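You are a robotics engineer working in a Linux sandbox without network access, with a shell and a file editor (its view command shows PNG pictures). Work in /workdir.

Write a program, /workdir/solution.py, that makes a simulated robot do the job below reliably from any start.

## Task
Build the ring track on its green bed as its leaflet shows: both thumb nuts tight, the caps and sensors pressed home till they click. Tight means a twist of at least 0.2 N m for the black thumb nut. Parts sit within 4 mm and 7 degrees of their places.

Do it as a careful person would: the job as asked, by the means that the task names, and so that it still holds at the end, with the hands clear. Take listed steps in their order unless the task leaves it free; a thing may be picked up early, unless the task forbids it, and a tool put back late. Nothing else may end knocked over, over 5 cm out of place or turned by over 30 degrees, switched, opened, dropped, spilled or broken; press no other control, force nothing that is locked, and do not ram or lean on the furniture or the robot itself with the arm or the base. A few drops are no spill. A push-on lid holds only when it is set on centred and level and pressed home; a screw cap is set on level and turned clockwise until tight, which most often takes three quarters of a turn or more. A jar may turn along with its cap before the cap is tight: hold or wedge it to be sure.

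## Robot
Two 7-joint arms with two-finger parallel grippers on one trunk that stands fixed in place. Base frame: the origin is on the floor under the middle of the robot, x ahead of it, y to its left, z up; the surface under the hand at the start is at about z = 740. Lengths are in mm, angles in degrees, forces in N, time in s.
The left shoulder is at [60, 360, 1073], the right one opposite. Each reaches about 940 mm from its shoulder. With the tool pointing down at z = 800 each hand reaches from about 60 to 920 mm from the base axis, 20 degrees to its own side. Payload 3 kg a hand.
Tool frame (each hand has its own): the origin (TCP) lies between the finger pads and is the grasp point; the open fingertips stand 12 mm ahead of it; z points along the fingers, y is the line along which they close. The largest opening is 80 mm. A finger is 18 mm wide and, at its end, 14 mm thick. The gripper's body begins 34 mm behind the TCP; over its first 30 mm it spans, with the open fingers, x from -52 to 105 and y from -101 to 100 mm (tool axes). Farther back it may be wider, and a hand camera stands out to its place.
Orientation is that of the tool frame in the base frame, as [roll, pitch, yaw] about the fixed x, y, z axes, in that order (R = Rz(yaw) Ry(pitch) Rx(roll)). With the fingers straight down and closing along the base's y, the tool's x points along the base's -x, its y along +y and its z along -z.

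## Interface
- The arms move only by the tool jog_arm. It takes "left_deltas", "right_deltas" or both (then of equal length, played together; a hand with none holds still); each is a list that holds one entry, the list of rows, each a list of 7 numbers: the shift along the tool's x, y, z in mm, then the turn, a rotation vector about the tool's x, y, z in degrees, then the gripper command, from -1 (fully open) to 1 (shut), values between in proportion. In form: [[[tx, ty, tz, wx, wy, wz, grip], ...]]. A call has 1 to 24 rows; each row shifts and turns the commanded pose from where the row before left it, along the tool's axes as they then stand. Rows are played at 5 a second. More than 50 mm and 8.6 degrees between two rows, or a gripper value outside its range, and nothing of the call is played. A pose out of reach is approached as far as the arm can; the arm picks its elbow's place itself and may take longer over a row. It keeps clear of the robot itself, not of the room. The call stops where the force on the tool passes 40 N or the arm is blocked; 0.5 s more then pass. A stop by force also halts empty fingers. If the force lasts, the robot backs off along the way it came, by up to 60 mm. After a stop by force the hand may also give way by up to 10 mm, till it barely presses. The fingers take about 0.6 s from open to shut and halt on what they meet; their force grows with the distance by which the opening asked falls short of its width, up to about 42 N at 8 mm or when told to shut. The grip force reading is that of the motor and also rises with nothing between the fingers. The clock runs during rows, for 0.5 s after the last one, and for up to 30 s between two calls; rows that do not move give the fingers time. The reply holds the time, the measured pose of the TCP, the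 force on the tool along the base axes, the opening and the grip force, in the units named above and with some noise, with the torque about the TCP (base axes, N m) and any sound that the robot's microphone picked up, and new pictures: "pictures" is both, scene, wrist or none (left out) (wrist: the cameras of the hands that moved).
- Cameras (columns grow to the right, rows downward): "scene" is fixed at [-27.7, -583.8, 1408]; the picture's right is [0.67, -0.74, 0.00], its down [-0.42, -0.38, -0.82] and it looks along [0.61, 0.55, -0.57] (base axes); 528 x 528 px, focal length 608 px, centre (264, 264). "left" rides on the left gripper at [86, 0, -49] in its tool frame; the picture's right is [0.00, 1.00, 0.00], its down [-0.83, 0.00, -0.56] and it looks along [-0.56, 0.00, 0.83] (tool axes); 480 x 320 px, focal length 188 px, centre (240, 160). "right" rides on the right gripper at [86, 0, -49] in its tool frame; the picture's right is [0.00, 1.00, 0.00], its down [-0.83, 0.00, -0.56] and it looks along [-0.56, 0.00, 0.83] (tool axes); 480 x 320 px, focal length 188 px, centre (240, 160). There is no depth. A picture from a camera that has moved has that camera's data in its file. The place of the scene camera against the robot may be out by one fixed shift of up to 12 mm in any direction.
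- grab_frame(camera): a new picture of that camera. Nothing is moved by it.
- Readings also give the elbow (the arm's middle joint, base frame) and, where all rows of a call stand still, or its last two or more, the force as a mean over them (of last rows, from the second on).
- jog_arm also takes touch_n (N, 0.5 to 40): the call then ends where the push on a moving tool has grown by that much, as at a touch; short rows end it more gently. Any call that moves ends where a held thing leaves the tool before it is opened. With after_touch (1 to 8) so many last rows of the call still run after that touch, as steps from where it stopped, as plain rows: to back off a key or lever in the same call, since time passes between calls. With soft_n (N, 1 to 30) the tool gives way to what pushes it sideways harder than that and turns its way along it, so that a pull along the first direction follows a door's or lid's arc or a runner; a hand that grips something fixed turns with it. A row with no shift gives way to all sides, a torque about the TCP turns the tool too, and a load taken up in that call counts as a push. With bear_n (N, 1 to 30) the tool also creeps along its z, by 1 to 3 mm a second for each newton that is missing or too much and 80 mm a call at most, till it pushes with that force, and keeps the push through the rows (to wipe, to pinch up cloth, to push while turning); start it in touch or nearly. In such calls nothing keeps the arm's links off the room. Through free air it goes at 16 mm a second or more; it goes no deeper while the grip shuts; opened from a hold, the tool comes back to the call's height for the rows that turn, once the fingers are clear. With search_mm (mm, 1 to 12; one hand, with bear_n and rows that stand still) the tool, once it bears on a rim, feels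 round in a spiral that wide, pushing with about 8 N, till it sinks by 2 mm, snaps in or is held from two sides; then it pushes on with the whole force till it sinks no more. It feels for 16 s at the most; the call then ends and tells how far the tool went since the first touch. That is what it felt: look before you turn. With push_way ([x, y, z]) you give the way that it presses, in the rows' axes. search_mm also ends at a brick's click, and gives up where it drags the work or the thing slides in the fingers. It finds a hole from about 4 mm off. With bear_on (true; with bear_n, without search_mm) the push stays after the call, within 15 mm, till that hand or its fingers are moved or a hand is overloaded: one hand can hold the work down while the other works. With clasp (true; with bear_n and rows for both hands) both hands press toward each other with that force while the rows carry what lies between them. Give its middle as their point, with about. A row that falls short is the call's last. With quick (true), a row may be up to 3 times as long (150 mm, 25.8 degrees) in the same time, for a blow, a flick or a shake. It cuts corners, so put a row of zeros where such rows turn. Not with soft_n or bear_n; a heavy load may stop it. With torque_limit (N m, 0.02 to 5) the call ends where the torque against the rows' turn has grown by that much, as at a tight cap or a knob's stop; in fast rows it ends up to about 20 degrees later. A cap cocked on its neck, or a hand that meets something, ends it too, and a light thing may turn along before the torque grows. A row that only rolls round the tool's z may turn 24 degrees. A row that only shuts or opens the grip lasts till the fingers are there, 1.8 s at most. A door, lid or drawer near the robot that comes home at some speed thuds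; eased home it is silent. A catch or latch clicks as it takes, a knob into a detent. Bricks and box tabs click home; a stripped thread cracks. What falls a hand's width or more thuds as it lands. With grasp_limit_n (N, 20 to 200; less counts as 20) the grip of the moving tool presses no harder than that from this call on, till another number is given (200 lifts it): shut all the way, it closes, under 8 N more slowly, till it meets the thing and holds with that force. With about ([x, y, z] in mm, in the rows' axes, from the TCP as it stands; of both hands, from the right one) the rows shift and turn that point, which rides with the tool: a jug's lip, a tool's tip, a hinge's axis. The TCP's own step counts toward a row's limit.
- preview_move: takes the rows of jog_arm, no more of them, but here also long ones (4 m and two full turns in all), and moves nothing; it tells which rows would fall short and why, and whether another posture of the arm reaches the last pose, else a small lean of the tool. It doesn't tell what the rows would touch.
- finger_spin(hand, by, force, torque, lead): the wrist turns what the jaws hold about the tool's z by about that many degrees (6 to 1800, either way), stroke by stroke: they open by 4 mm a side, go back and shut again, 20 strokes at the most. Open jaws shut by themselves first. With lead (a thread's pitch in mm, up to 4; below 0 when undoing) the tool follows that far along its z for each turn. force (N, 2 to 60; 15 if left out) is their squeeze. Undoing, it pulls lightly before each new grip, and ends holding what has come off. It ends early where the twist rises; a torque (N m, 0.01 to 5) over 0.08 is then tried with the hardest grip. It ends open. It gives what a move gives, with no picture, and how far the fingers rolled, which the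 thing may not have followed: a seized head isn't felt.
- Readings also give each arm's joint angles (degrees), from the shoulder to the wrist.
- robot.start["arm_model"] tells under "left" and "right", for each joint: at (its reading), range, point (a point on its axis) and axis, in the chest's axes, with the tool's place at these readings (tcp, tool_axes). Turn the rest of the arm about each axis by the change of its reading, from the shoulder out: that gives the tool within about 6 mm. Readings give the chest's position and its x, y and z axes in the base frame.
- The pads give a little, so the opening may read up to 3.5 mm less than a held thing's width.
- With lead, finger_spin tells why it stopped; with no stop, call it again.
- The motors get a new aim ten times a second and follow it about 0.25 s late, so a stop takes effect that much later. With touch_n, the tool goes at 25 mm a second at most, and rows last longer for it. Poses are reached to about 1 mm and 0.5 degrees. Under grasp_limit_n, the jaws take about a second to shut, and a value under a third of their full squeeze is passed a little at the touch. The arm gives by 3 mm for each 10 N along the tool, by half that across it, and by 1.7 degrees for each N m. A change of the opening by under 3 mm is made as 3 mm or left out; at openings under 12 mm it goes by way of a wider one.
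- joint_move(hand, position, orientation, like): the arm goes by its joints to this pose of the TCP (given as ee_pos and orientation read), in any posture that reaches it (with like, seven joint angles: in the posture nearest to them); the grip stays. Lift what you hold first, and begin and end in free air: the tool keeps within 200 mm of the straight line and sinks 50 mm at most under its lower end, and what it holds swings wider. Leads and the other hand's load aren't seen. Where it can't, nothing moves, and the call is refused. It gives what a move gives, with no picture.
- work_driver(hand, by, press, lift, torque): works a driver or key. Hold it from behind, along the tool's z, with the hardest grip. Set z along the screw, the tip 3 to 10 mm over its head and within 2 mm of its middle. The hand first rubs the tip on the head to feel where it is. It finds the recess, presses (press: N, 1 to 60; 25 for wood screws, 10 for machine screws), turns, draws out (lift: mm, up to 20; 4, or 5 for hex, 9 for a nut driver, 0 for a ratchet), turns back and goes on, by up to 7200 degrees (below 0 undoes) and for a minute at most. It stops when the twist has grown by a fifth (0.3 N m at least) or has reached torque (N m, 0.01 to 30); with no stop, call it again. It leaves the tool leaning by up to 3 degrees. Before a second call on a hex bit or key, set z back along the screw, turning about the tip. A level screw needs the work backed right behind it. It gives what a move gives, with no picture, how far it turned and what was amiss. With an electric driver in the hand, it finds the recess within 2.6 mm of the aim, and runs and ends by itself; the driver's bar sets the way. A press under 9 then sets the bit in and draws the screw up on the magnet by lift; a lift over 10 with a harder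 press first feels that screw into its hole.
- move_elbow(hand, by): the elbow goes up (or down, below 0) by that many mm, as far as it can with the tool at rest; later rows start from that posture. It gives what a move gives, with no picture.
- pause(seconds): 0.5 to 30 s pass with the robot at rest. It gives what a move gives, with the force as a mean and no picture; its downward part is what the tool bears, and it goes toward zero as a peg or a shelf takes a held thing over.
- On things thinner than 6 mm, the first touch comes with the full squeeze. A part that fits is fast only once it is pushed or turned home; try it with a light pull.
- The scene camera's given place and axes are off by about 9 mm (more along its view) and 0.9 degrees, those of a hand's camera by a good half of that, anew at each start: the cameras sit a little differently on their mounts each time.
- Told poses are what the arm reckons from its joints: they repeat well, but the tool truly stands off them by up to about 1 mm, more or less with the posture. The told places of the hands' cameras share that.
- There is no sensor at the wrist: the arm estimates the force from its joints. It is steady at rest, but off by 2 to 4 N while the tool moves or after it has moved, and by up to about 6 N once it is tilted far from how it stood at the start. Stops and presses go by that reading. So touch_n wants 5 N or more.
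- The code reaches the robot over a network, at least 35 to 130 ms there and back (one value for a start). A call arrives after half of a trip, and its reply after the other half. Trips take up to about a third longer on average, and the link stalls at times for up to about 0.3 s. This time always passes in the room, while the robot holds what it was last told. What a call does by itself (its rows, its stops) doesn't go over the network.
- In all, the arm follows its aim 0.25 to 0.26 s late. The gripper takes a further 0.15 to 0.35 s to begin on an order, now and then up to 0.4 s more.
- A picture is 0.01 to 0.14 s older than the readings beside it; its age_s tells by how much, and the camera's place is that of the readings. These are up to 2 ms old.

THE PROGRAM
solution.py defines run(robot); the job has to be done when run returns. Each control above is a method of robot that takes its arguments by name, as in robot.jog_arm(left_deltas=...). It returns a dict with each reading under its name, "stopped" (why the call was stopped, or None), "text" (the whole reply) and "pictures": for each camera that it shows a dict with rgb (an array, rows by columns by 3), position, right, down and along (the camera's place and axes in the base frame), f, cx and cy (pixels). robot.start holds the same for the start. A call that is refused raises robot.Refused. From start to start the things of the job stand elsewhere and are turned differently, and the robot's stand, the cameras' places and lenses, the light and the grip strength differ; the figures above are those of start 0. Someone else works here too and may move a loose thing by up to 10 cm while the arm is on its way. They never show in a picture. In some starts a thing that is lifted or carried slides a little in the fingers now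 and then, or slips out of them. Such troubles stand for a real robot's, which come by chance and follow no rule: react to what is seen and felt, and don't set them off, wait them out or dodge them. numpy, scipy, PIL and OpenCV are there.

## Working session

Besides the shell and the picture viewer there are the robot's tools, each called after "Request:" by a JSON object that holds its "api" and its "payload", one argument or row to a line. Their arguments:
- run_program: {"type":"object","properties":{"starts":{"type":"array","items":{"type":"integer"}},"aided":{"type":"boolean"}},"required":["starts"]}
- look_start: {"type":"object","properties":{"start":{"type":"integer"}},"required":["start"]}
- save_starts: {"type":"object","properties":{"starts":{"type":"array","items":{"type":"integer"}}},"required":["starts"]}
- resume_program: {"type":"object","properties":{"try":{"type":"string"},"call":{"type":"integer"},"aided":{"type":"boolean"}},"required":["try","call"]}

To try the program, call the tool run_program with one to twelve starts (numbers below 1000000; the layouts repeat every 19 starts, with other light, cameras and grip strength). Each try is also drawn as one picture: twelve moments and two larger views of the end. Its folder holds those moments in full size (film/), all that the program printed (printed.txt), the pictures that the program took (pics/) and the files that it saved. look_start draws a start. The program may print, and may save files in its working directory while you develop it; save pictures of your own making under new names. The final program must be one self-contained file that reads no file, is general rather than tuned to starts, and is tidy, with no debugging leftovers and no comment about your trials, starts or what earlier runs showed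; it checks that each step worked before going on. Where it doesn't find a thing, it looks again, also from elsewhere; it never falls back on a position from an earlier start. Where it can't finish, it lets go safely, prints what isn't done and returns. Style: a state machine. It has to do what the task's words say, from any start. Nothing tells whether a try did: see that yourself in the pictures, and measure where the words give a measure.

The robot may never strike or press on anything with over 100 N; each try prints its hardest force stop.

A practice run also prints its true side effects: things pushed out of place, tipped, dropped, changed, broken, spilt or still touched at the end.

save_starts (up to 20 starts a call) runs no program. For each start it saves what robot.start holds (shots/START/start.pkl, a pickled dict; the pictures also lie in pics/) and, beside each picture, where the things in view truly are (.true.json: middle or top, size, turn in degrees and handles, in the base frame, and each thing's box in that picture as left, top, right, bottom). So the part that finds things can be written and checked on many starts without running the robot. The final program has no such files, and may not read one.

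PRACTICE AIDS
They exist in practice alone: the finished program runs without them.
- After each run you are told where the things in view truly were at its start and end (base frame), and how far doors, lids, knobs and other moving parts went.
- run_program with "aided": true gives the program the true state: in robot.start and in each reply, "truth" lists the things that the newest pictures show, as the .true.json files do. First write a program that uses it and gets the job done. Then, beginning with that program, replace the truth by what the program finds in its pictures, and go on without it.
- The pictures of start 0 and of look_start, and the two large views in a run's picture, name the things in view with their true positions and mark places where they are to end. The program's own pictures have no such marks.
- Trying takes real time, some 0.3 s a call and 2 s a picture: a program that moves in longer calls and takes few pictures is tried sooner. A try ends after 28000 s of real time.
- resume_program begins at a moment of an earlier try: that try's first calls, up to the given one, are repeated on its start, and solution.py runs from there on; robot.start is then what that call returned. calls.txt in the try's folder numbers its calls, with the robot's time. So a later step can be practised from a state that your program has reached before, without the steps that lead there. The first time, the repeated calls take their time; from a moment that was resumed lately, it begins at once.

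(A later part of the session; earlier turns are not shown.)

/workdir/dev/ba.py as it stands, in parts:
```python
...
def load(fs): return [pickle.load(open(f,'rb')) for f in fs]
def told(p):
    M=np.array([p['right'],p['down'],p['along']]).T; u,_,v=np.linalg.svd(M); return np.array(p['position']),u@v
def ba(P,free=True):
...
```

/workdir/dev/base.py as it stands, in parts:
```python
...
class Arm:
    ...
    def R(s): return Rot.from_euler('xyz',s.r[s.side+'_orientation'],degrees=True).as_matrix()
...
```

View /workdir/v/a.png

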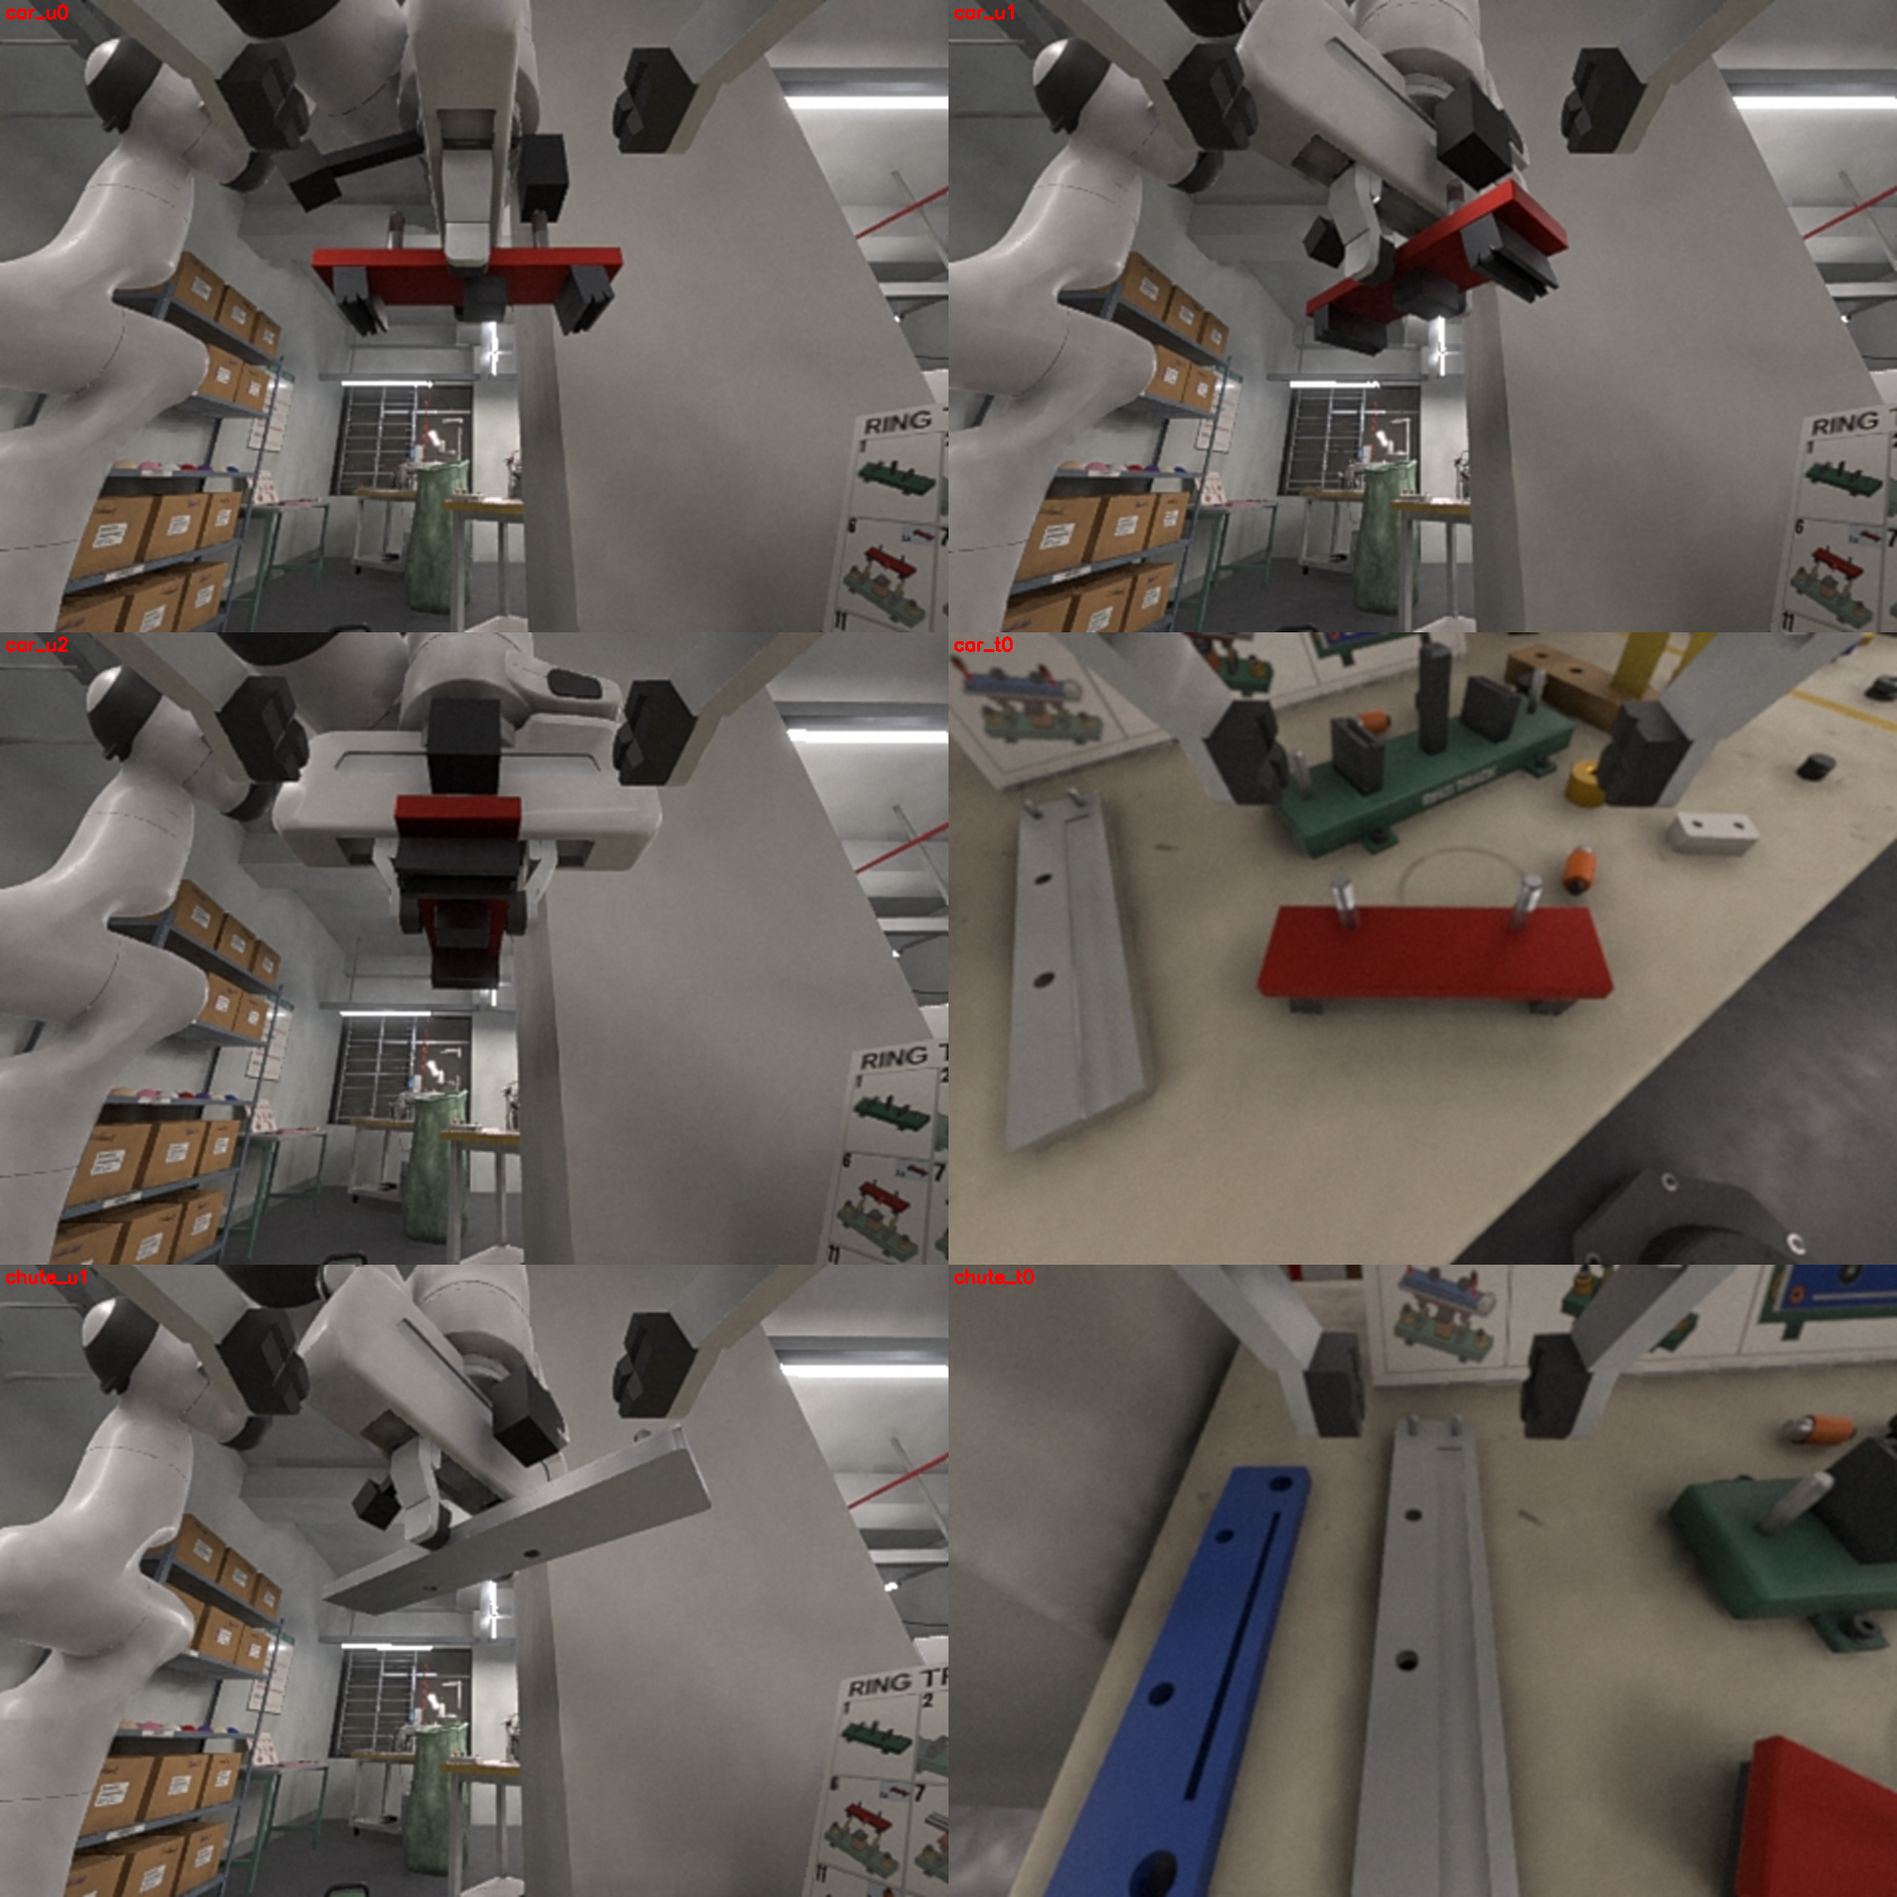

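View /workdir/v/b.png

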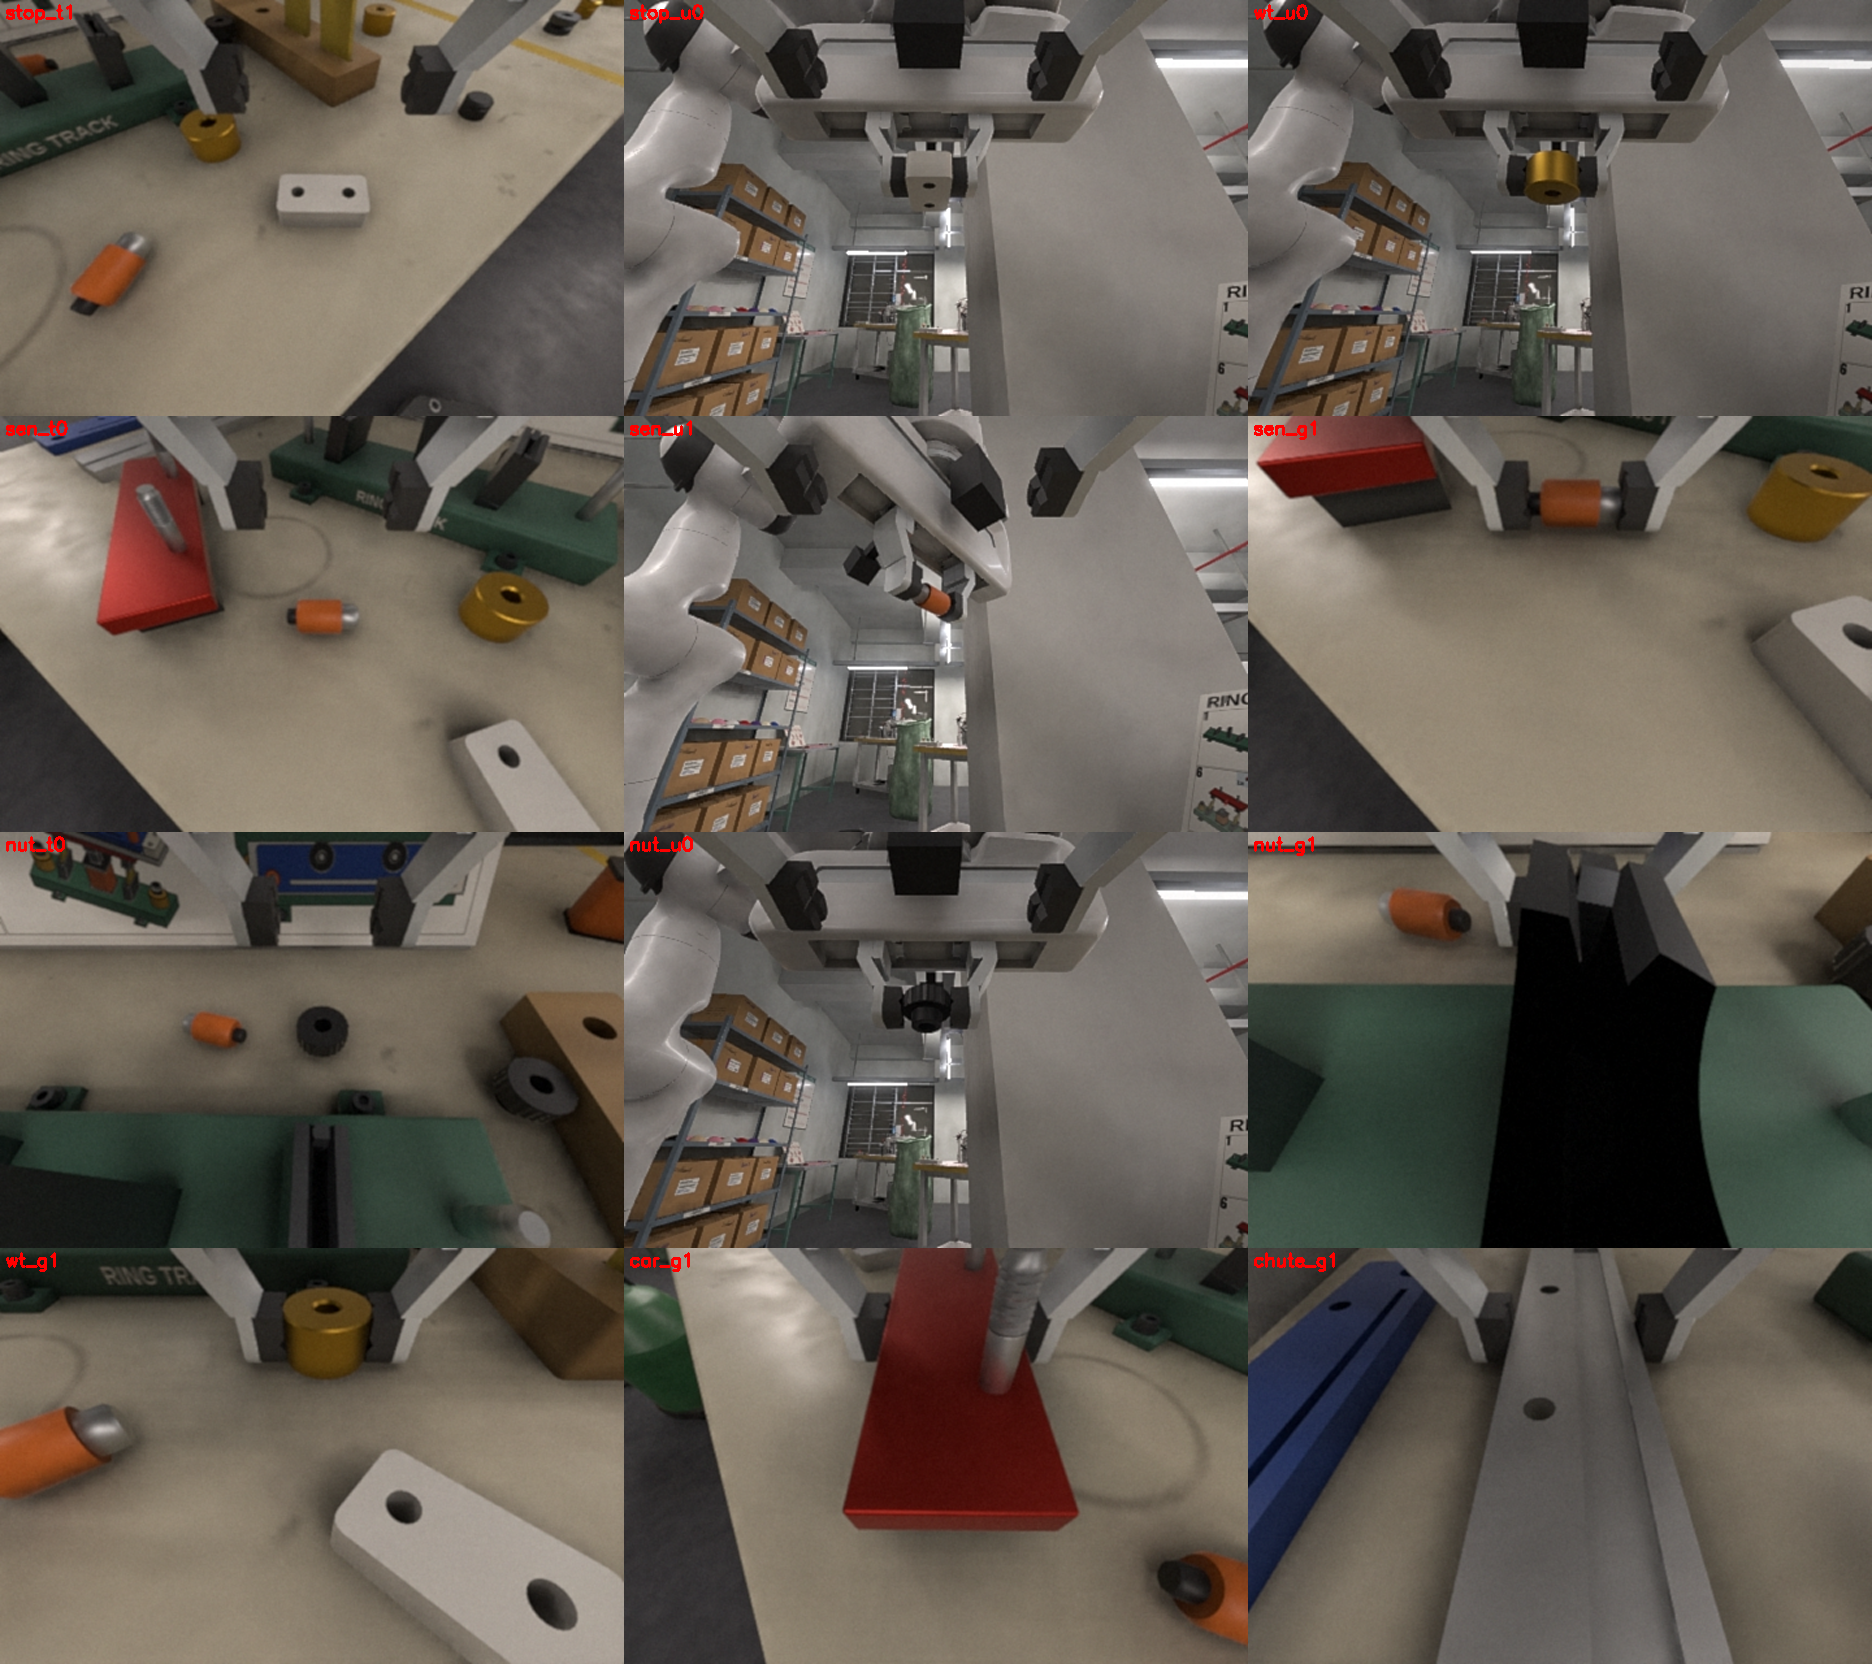

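```bash
cd /workdir; cat > /tmp/t.py <<'E'
import sys; sys.path.insert(0,'/workdir/dev')
from ba import *
x=np.array([1.355,0.885,4.051,-0.271,0.018,0.204])
def ray(n,u,v):
    p=load([f'runs/004_start4/{n}.pkl'])[0]; c,R=told(p); c=c+R@x[:3]; R=R@Rot.from_rotvec(x[3:],degrees=True).as_matrix()
    u=480-(u%960)/2; v=320-(v%640)/2
    d=R@[(u-240)/187.7,(v-160)/187.7,1]; return c,d/np.linalg.norm(d)
def tri(name,*obs):
    A=0;b=0;rs=[ray(*o) for o in obs]
    for c,d in rs: M=np.eye(3)-np.outer(d,d); A=A+M; b=b+M@c
    X=np.linalg.solve(A,b); print(name,X.round(1),[round(np.linalg.norm(np.cross(X-c,d)),1) for c,d in rs])
tri('FL top',('b0_146',221,382),('d0',1187,382),('c90_220',427,1553),('c45_220',1353,1605))
tri('FR top',('b0_146',781,379),('d0',1724,380),('b90_146',1484,805),('b45_70',590,952))
tri('BR top',('b0_146',727,265),('b90_146',1386,805),('b45_70',497,881))
tri('pinL',('b0_146',254,272),('d0',1241,285),('c90_220',493,1541),('b90_146',1432,1211))
tri('pinR',('b0_146',751,271),('d0',1668,286),('b90_146',1435,772),('b45_70',519,884))
tri('post',('b0_146',507,205),('b90_146',1433,843),('c90_220',512,1800))
tri('slotL',('b0_146',356,277),('b90_146',1433,1049),('c90_220',497,1616),('c45_220',1496,1600))
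tri('slotR',('b0_146',635,277),('b45_70',440,947))
tri('boltFL',('b0_146',326,415),('d0',1280,417),('c90_220',400,1636),('b90_146',1550,1128))
tri('boltFR',('b0_146',676,414),('d0',1631,416),('b45_70',548,1032))
tri('hole1',('b0_146',823,205),('b45_70',519,789),('b90_146',1333,745))
tri('hole2',('b0_146',869,262),('b45_70',573,818),('b90_146',1394,745))
tri('rack far',('b0_146',764,180),('b45_70',469,791),('b90_146',1298,762))
tri('rack far2',('b0_146',838,180),('b45_70',516,762),('b90_146',1308,730))
tri('rack near',('b45_70',779,969),('b90_146',1577,760))
tri('rack near bottom',('b45_70',749,992),('b90_146',1570,790))
tri('leaf L',('b0_146',121,154),('d0',1143,253),('c45_220',1423,1378))
tri('leaf R',('b45_70',414,772),('d0',1635,251))
tri('wall',('c90_220',470,1340),('c45_220',1103,1385))
E
python3 /tmp/t.py
```

```text
FL top [612.3 249.  758.5] [np.float64(0.3), np.float64(0.2), np.float64(0.6), np.float64(1.0)]
FR top [612.6  29.2 758.1] [np.float64(0.3), np.float64(0.6), np.float64(1.2), np.float64(1.7)]
BR top [673.2  26.7 757.2] [np.float64(1.1), np.float64(0.4), np.float64(1.5)]
pinL [643.2 233.1 786.7] [np.float64(1.0), np.float64(0.7), np.float64(1.7), np.float64(1.2)]
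pinR [643.1  45.4 787.5] [np.float64(0.7), np.float64(0.7), np.float64(0.7), np.float64(0.2)]
post [643.1 139.1 817.9] [np.float64(0.6), np.float64(0.5), np.float64(0.7)]
slotL [642.3 195.2 786.5] [np.float64(0.7), np.float64(1.1), np.float64(1.7), np.float64(1.8)]
slotR [646.9  85.8 780.1] [np.float64(0.6), np.float64(0.6)]
boltFL [602.2 209.5 749.2] [np.float64(0.4), np.float64(0.3), np.float64(0.4), np.float64(0.3)]
boltFR [601.8  69.8 749.3] [np.float64(0.5), np.float64(0.1), np.float64(0.4)]
hole1 [715.6 -39.6 760.6] [np.float64(0.3), np.float64(0.2), np.float64(0.5)]
hole2 [672.6 -38.2 761.5] [np.float64(0.3), np.float64(0.3), np.float64(0.1)]
rack far [734.5 -14.2 762.4] [np.float64(0.3), np.float64(0.5), np.float64(0.3)]
rack far2 [736.9 -59.6 761.6] [np.float64(0.9), np.float64(0.6), np.float64(0.6)]
rack near [549.  -15.3 762. ] [np.float64(0.1), np.float64(0.1)]
rack near bottom [549.  -14.5 741.8] [np.float64(0.8), np.float64(0.8)]
leaf L [786.6 388.4 748.2] [np.float64(1.4), np.float64(0.2), np.float64(1.3)]
leaf R [800.6 -22.6 744.8] [np.float64(0.5), np.float64(0.5)]
wall [622.1 734.  674.4] [np.float64(11.6), np.float64(11.6)]
```

```bash
cd /workdir; mkdir -p src; cat > src/a_geometry.py <<'E'
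import itertools
import math
from dataclasses import dataclass, field

import cv2
import numpy as np
from scipy import ndimage
from scipy.spatial.transform import Rotation

# ----------------------------------------------------------------------------------------------
# Poses (4 x 4 matrices, mm and degrees)
# ----------------------------------------------------------------------------------------------

UP = np.array([0.0, 0.0, 1.0])
inv = np.linalg.inv
norm = np.linalg.norm


def shift(x=0.0, y=0.0, z=0.0):
    pose = np.eye(4)
    pose[:3, 3] = x, y, z
    return pose


def turn(x=0.0, y=0.0, z=0.0):
    """The turn by a rotation vector."""
    pose = np.eye(4)
    pose[:3, :3] = cv2.Rodrigues(np.radians([x, y, z]))[0]
    return pose


def nudge(six):
    return shift(*six[:3]) @ turn(*six[3:])


def carry(pose, points):
    return np.asarray(points, float) @ pose[:3, :3].T + pose[:3, 3]


def turn_of(pose):
    return Rotation.from_matrix(pose[:3, :3]).as_rotvec(degrees=True)


def heading(vector):
    return math.degrees(math.atan2(vector[1], vector[0]))


def wrap(angle, period=360.0):
    return (angle + period / 2) % period - period / 2


def angle_between(a, b):
    return math.degrees(math.atan2(norm(np.cross(a, b)), np.dot(a, b)))


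def unit(vectors):
    return vectors / np.maximum(norm(vectors, axis=-1, keepdims=True), 1e-9)


def gap(a, b):
    """Distance and angle between two poses."""
    return norm(a[:3, 3] - b[:3, 3]), norm(turn_of(inv(a) @ b))


# ----------------------------------------------------------------------------------------------
# Shapes
# ----------------------------------------------------------------------------------------------

class Solid:
    """A convex body between two rings of points. A mark is a flat one: a hole in a face."""

    def __init__(self, low, high, paint, mark=False):
        self.low, self.high, self.paint, self.mark = low, high, paint, mark
        self.corners = np.vstack([low, high])
        cap = np.cross(low[len(low) // 3] - low[0], low[-(len(low) // 3)] - low[0])
        sides = np.cross(np.roll(low, -1, 0) - low, high - low)
        self.normals = unit(np.vstack([sides, -cap, cap]))
        self.offsets = (self.normals * np.vstack([low, low[0], high[0]])).sum(1)

    def moved(self, pose):
        return Solid(carry(pose, self.low), carry(pose, self.high), self.paint, self.mark)

    def edges(self):
        """Each edge as its two ends and the normals of its two faces."""
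        count = len(self.low)
        for i in range(count):
            after = (i + 1) % count
            if self.mark:
                yield self.high[i], self.high[after], self.normals[-1], self.normals[-1] * 0.5
                continue
            yield self.high[i], self.high[after], self.normals[i], self.normals[-1]
            yield self.low[i], self.low[after], self.normals[i], self.normals[-2]
            yield self.low[i], self.high[i], self.normals[i], self.normals[(i - 1) % count]

    def distance(self, points):
        """A lower bound of the points' distance; below zero inside."""
        return (points @ self.normals.T - self.offsets).max(1)

    def hides(self, eye, points, margin):
        """Whether this body, grown by margin, lies between the eye and each point."""
        outside = self.normals @ eye - self.offsets - margin
        rate = (points - eye) @ self.normals.T
        rate[np.abs(rate) < 1e-9] = 1e-9
        crossing = -outside / rate
        enter = np.where(rate < 0, crossing, 0).max(1)
        leave = np.where(rate > 0, crossing, 1).min(1)
        return enter < leave


def prism(outline, bottom, top, paint, taper=1.0, mark=False):
    outline = np.array(outline, float)
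    middle = outline.mean(0)
    upper = middle + (outline - middle) * taper
    level = np.ones(len(outline))
    return Solid(np.c_[outline, bottom * level], np.c_[upper, top * level], paint, mark)


def rectangle(x0, x1, y0, y1, radius=0.0):
    corners = [(x1 - radius, y1 - radius), (x0 + radius, y1 - radius),
               (x0 + radius, y0 + radius), (x1 - radius, y0 + radius)]
    if not radius:
        return corners
    return [(x + radius * math.cos(a), y + radius * math.sin(a))
            for k, (x, y) in enumerate(corners)
            for a in np.radians(90 * k + np.arange(0, 91, 30))]


def circle(diameter, x=0.0, y=0.0):
    angles = np.radians(np.arange(0, 360, 15))
    return np.c_[x + diameter / 2 * np.cos(angles), y + diameter / 2 * np.sin(angles)]


def box(x0, x1, y0, y1, bottom, top, paint=None, radius=0.0):
    return prism(rectangle(x0, x1, y0, y1, radius), bottom, top, paint)


def block(length, width, bottom, top, paint=None, radius=0.0):
    return box(-length / 2, length / 2, -width / 2, width / 2, bottom, top, paint, radius)


def rod(diameter, bottom, top, paint=None, x=0.0, y=0.0, taper=1.0):
    return prism(circle(diameter, x, y), bottom, top, paint, taper)


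def hole(outline, height):
    return prism(outline, height - 0.01, height, "hole", mark=True)


class Shape:
    """Solids that move together, with points strewn along their edges."""

    SPACING = 2.0

    def __init__(self, solids):
        self.solids = list(solids)
        self.bodies = [solid for solid in self.solids if not solid.mark]
        self.corners = np.vstack([solid.corners for solid in self.bodies])
        self.middle = (self.corners.min(0) + self.corners.max(0)) / 2
        self.radius = norm(self.corners - self.middle, axis=1).max()
        rows = []
        for index, solid in enumerate(self.solids):
            for a, b, one, other in solid.edges():
                count = math.ceil(norm(b - a) / self.SPACING)
                step = (b - a) / count
                rows += [np.r_[a + (k + 0.5) * step, step, one, other, index] for k in range(count)]
        table = np.array(rows)
        self.points, self.steps, self.one, self.other = np.split(table[:, :12], 4, axis=1)
        self.owner = table[:, 12].astype(int)
        self.sharp = (self.one * self.other).sum(1) < 0.75

    def seen_from(self, eye):
        """Indices of the edge points that show from the eye."""
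        sight = eye - self.points
        one, other = (self.one * sight).sum(1) > 0, (self.other * sight).sum(1) > 0
        shown = np.flatnonzero((one ^ other) | (one & other & self.sharp))
        for solid in self.bodies:
            shown = shown[~solid.hides(eye, self.points[shown], -0.1)]
        return shown


E
cat > dev/fitcore.py <<'E'
exec(open('/workdir/src/a_geometry.py').read())
import pickle,glob
MOUNT=np.eye(4); MOUNT[:3,:3]=Rotation.from_euler('xyz',[-34.2,0,90],degrees=True).as_matrix(); MOUNT[:3,3]=[86,0,-49]
def fingers(w):
    out=[]
    for s in (0,180):
        T=turn(z=s)@shift(y=w/2)
        out+= [box(-10,10,-1,15,-10,13).moved(T), Solid(np.c_[rectangle(-11,11,10,29),[-42]*4],np.c_[rectangle(-10,10,4,16),[-5]*4],None).moved(T)]
    return out
class View:
    def __init__(s,f,corr=np.eye(4),src='tool'):
        p=pickle.load(open(f,'rb')); s.name=f.split('/')[-1][:-4]; s.raw=p
        s.rgb=p['rgb']; s.f=p['f']; s.c=np.array([p['cx'],p['cy']])-.5
        s.tool=np.eye(4); s.tool[:3,:3]=p['tR']; s.tool[:3,3]=p['tp']
        u,_,v=np.linalg.svd(np.array([p['right'],p['down'],p['along']]).T); s.told=np.eye(4); s.told[:3,:3]=u@v; s.told[:3,3]=p['position']
        s.base=s.tool@MOUNT if src=='tool' else s.told
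        s.pose=s.base@corr
        s.soft=cv2.GaussianBlur(s.rgb.astype(np.float32),(0,0),0.6)
        s.block=[b.moved(inv(MOUNT@corr)) for b in fingers(p['w'])]
    def px(s,P): return P[:,:2]/np.maximum(P[:,2:],1e-3)*s.f+s.c
def edge_points(v,shape,T,only=None,block=()):
    i=shape.seen_from(inv(T)[:3,3])
    if only is not None: i=i[np.isin(shape.owner[i],only)]
    P=carry(T,shape.points[i]); u=v.px(P)
    ok=(P[:,2]>15)&(u>4).all(1)&(u<np.array(v.rgb.shape[1::-1])-5).all(1)
    for b in list(v.block)+list(block): ok&=~b.hides(np.zeros(3),P,1.5)
    i=i[ok]; u=u[ok]; t=v.px(carry(T,shape.points[i]+shape.steps[i]))-u
    w=np.minimum(norm(t,axis=1)/3,1); t=unit(t)
    return i,u,np.c_[-t[:,1],t[:,0]],w
def find_edges(v,u,n,reach):
    s=np.arange(-reach-1,reach+1.01,.5); prof=0
    for k in (-1.2,0,1.2):
        m=(u[:,None]+k*np.c_[n[:,1],-n[:,0]][:,None]+s[None,:,None]*n[:,None]).astype(np.float32)
        prof=prof+cv2.remap(v.soft,m[...,0],m[...,1],cv2.INTER_CUBIC,borderMode=cv2.BORDER_REPLICATE)/3
    g=norm(prof[:,2:]-prof[:,:-2],axis=2); s=s[2:-2]
    a,b,c=g[:,:-2],g[:,1:-1],g[:,2:]
    sc=np.where((b>=a)&(b>c),np.minimum(b,25)*np.exp(-.5*(s/(.7*reach))**2),0); k=sc.argmax(1); r=np.arange(len(u))
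    a,b,c=a[r,k],b[r,k],c[r,k]
    off=s[k]+.25*(a-c)/np.minimum(a-2*b+c,-1e-6)
    st=np.where(sc[r,k]>0,np.clip((b-2.5)/8,0,1),0)
    return np.where(st>0,off,0),st
def fit(shots,place,sigma,reaches=(6,4,3,2,2),only=None,x=None):
    sigma=np.array(sigma,float); x=np.zeros(len(sigma)) if x is None else x.copy()
    for reach in reaches:
        M=[]
        for (v,shape),T in zip(shots,place(x)):
            i,u,n,w=edge_points(v,shape,T,only)
            if len(i): off,st=find_edges(v,u,n,reach)
            else: off=st=np.zeros(0)
            M.append((shape.points[i],u+off[:,None]*n,n,w*st,w))
        def res(x): return np.concatenate([((v.px(carry(T,m[0]))-m[1])*m[2]).sum(1) for (v,_),T,m in zip(shots,place(x),M)])
        W=np.concatenate([m[3] for m in M]); r=res(x); J=np.array([(res(x+d)-r)/1e-3 for d in np.eye(len(x))*1e-3]).T; d=np.zeros(len(x))
        for sc in (reach/2,reach/3,reach/4,reach/4):
            w=W/(1+((r+J@d)/sc)**2)**2
            H=J.T@(J*w[:,None])+np.diag(sigma**-2); d=-np.linalg.solve(H,J.T@(w*r)+x/sigma**2)
        x=x+d; r=r+J@d
    tot=sum(m[4].sum() for m in M)
    return x,(W*(abs(r)<.8)).sum()/max(tot,1e-6),np.sqrt((w*r*r).sum()/max(w.sum(),1e-6))
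def draw(v,items,sc=3,crop=True,gamma=.7,pad=15):
    im=(255*(v.rgb[:,:,::-1]/255.)**gamma).astype(np.uint8); im=cv2.resize(im,None,fx=sc,fy=sc,interpolation=cv2.INTER_CUBIC); U=[]
    for shape,T in items:
        i,u,n,w=edge_points(v,shape,T); U.append(u)
        for q in (u+.5)*sc-.5: cv2.circle(im,tuple((q*16).astype(int)),12,(255,0,255),-1,cv2.LINE_AA,4)
    U=np.vstack(U)
    if crop and len(U):
        a=np.maximum(U.min(0)-pad,0).astype(int)*sc; b=(U.max(0)+pad).astype(int)*sc; im=im[a[1]:b[1],a[0]:b[0]]
    im=np.ascontiguousarray(im[::-1,::-1]); cv2.putText(im,v.name,(3,14),0,.5,(0,0,255),1)
    return im
def sheet(name,ims,W=1700):
    rows=[];cur=[]
    for im in ims:
        if cur and sum(c.shape[1] for c in cur)+im.shape[1]>W: rows.append(cur);cur=[]
        cur.append(im[:,:W])
    rows.append(cur); out=[]
    W=max(sum(c.shape[1] for c in r) for r in rows)
    for r in rows:
        h=max(c.shape[0] for c in r); r=np.hstack([cv2.copyMakeBorder(c,0,h-c.shape[0],0,0,0) for c in r]); out.append(cv2.copyMakeBorder(r,0,0,0,W-r.shape[1],0))
    cv2.imwrite(f'/workdir/v/{name}.png',np.vstack(out))
def refine(V,shape,Ts,k,F=None,rot=False):
    "scale+shift of one solid"
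    s=shape.solids[k]; F=np.eye(4) if F is None else F; C=carry(inv(F),s.corners); lo,hi=C.min(0),C.max(0); m=(lo+hi)/2; size=np.maximum(hi-lo,1)
    def A(x): return F@shift(*(m+x[:3]))@turn(y=x[6])@np.diag([*(1+x[3:6]/size),1])@shift(*-m)@inv(F)
    x,q,e=fit([(v,shape) for v in V],lambda x:[T@A(x) for T in Ts],[3]*6+[3 if rot else 1e-3],(3,3,2,2,2,1.5),only=[k])
    sz=(hi-lo)*(1+x[3:6]/size); c=m+x[:3]
    print(k,s.paint,'mid',c.round(2),'size',sz.round(2),'z',round(c[2]-sz[2]/2,2),round(c[2]+sz[2]/2,2),'rot',round(x[6],2),'q',round(q,2),round(e,2))
E
cat > /tmp/t.py <<'E'
exec(open('/workdir/dev/fitcore.py').read())
np.set_printoptions(suppress=True,linewidth=150)
SL=[shift(u,0,18)@turn(y=15) for u in (-62,48)]
bed=Shape([block(220,60,0,18,'green',3),block(14,14,18,78,'dark'),rod(8,18,48,'steel',-94),rod(8,18,48,'steel',94)]+[block(14,42,-2,28,'dark').moved(T) for T in SL]+[box(u-10,u+10,*vv,0,4,'green') for u in (-70,70) for vv in ((-50,-30),(30,50))]+[hole(rectangle(-2,2,-16,16),28).moved(T) for T in SL])
fs=sorted(glob.glob('runs/004_start4/[bcdw]*.pkl'))
for src in ('told','tool'):
    c0=nudge([1.4,.9,4,-.27,0,.2])
    V=[View(f,c0,src) for f in fs]
    B=lambda x:shift(643+x[6],139+x[7],740+x[9])@turn(z=-90+x[8])
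    x,q,e=fit([(v,bed) for v in V],lambda x:[inv(v.pose@nudge(x[:6]))@B(x) for v in V],[5,5,5,1,1,1,5,5,2,.001],only=[0,1,2,3])
    print(src,x.round(2),q,e)
    Ts=[]
    for v in V:
        C=v.pose@nudge(x[:6]); y,q,e=fit([(v,bed)],lambda y:[inv(C)@shift(*y)@B(x)],[2,2,2],(3,2,2),only=[0,1,2,3]); print('  ',v.name,y.round(2),round(q,2),round(e,2)); Ts.append(inv(C)@shift(*y)@B(x))
for k in range(12): refine(V,bed,Ts,k,SL[k%2] if k in(4,5,10,11) else None,k in(4,5))
sheet('a',[draw(v,[(bed,T)],4) for v,T in zip(V,Ts) if v.name in('b0_146','d0','b90_146')],1900)
E
time python3 /tmp/t.py
```

```text
told [-0.47  0.4   5.21  0.22  0.22 -0.04 -0.37  0.42  0.09  0.  ] 0.4754321513230497 0.30163844124708994
   b0_146 [-0.17 -0.07  0.03] 0.51 0.3
   b0_220 [-0.16  0.83 -0.15] 0.61 0.29
   b0_70 [-0.23 -0.58 -0.14] 0.48 0.29
   b135_146 [0.16 0.16 0.17] 0.41 0.26
   b135_220 [-0.13  0.71 -0.02] 0.48 0.24
   b135_70 [0.19 0.58 0.37] 0.4 0.24
   b45_146 [-0.22  0.3   0.97] 0.52 0.24
   b45_220 [-0.01  0.73  0.4 ] 0.61 0.26
   b45_70 [-0.41  0.71  0.86] 0.49 0.27
   b90_146 [0.06 0.85 2.68] 0.62 0.25
   b90_220 [0.2  2.04 2.49] 0.68 0.24
   b90_70 [-0.26  1.39  3.02] 0.45 0.2
   c45_146 [0.11 0.68 0.03] 0.54 0.31
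   c45_220 [ 0.48 -0.06 -0.13] 0.48 0.25
   c45_70 [ 0.5  -0.8  -0.27] 0.51 0.29
   c90_146 [ 0.09 -1.3   0.91] 0.54 0.24
   c90_220 [ 0.28 -1.86  1.88] 0.62 0.18
   c90_70 [ 0.24 -0.93  1.75] 0.73 0.25
   d0 [ 1.36  0.06 -0.27] 0.51 0.27
   w0 [ 0.15  0.32 -0.46] 0.52 0.24
   w20 [ 0.27  0.34 -1.07] 0.56 0.24
   w40 [ 0.24  0.3  -0.86] 0.54 0.26
   w60 [ 0.26  0.41 -0.95] 0.51 0.25
   w80 [ 0.24  0.51 -1.26] 0.56 0.24
tool [ 0.08  0.8   5.39  0.33  0.03 -0.03  0.61  1.22  0.08  0.  ] 0.48639696109397484 0.30324150517188175
   b0_146 [ 0.07 -0.15 -0.26] 0.54 0.3
   b0_220 [0.04 0.66 0.07] 0.6 0.27
   b0_70 [-0.11 -0.63 -0.19] 0.5 0.28
   b135_146 [ 0.32 -0.07  0.35] 0.41 0.26
   b135_220 [-0.12  0.44 -0.6 ] 0.49 0.25
   b135_70 [0.15 0.94 0.15] 0.41 0.25
   b45_146 [-0.34  0.35  0.82] 0.52 0.24
   b45_220 [-0.09  0.65 -0.04] 0.59 0.27
   b45_70 [-0.42  0.85  0.97] 0.47 0.28
   b90_146 [-0.19  1.83  0.72] 0.45 0.25
   b90_220 [0.07 1.61 2.04] 0.68 0.24
   b90_70 [0.04 2.42 2.52] 0.51 0.2
   c45_146 [0.08 0.31 0.41] 0.54 0.3
   c45_220 [ 0.1  -0.02 -0.16] 0.48 0.26
   c45_70 [ 0.58 -0.78 -0.07] 0.52 0.3
   c90_146 [ 0.15 -1.98  1.5 ] 0.58 0.27
   c90_220 [ 0.15 -1.91  2.09] 0.62 0.19
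   c90_70 [ 0.12 -0.93  1.66] 0.72 0.25
   d0 [ 1.94 -0.16 -0.73] 0.5 0.28
   w0 [0.02 0.34 0.02] 0.56 0.24
   w20 [ 0.24  0.42 -0.86] 0.55 0.25
   w40 [ 0.18  0.33 -0.57] 0.53 0.26
   w60 [ 0.18  0.41 -0.58] 0.52 0.26
   w80 [ 0.33  0.61 -1.13] 0.56 0.24
0 green mid [-0.03  0.09  8.97] size [219.7   60.28  17.98] z -0.02 17.96 rot 0.0 q 0.69 0.2
1 dark mid [-0.17  0.31 48.1 ] size [13.7  13.4  58.77] z 18.71 77.48 rot 0.0 q 0.41 0.24
2 steel mid [-93.15   0.48  31.88] size [ 6.96  6.79 27.37] z 18.19 45.57 rot 0.0 q 0.45 0.24
3 steel mid [92.59  0.23 32.46] size [ 5.9   7.08 27.38] z 18.78 46.15 rot -0.0 q 0.5 0.27
4 dark mid [ 1.26  0.29 12.87] size [13.39 38.92 29.88] z -2.07 27.81 rot -4.63 q 0.41 0.24
5 dark mid [-0.05  0.18 13.51] size [14.83 39.39 30.26] z -1.61 28.64 rot 0.34 q 0.26 0.27
6 green mid [-69.21 -39.75   0.68] size [19.97 20.43  2.24] z -0.44 1.8 rot 0.0 q 0.38 0.23
7 green mid [-69.08  39.9    0.42] size [20.98 18.73  0.74] z 0.05 0.79 rot 0.0 q 0.39 0.22
8 green mid [ 68.99 -39.82   0.46] size [20.24 19.67  2.95] z -1.02 1.93 rot -0.0 q 0.38 0.25
9 green mid [70.24 40.06  0.52] size [18.92 19.06  0.65] z 0.19 0.85 rot 0.0 q 0.38 0.24
10 hole mid [-0.21  1.11 28.12] size [ 5.95 32.03  0.01] z 28.11 28.12 rot -0.0 q 0.48 0.21
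11 hole mid [-0.03 -0.77 25.61] size [ 2.75 34.01  0.01] z 25.6 25.61 rot -0.0 q 0.51 0.24
real	0m6.173s
user	0m6.230s
sys	0m0.112s
```

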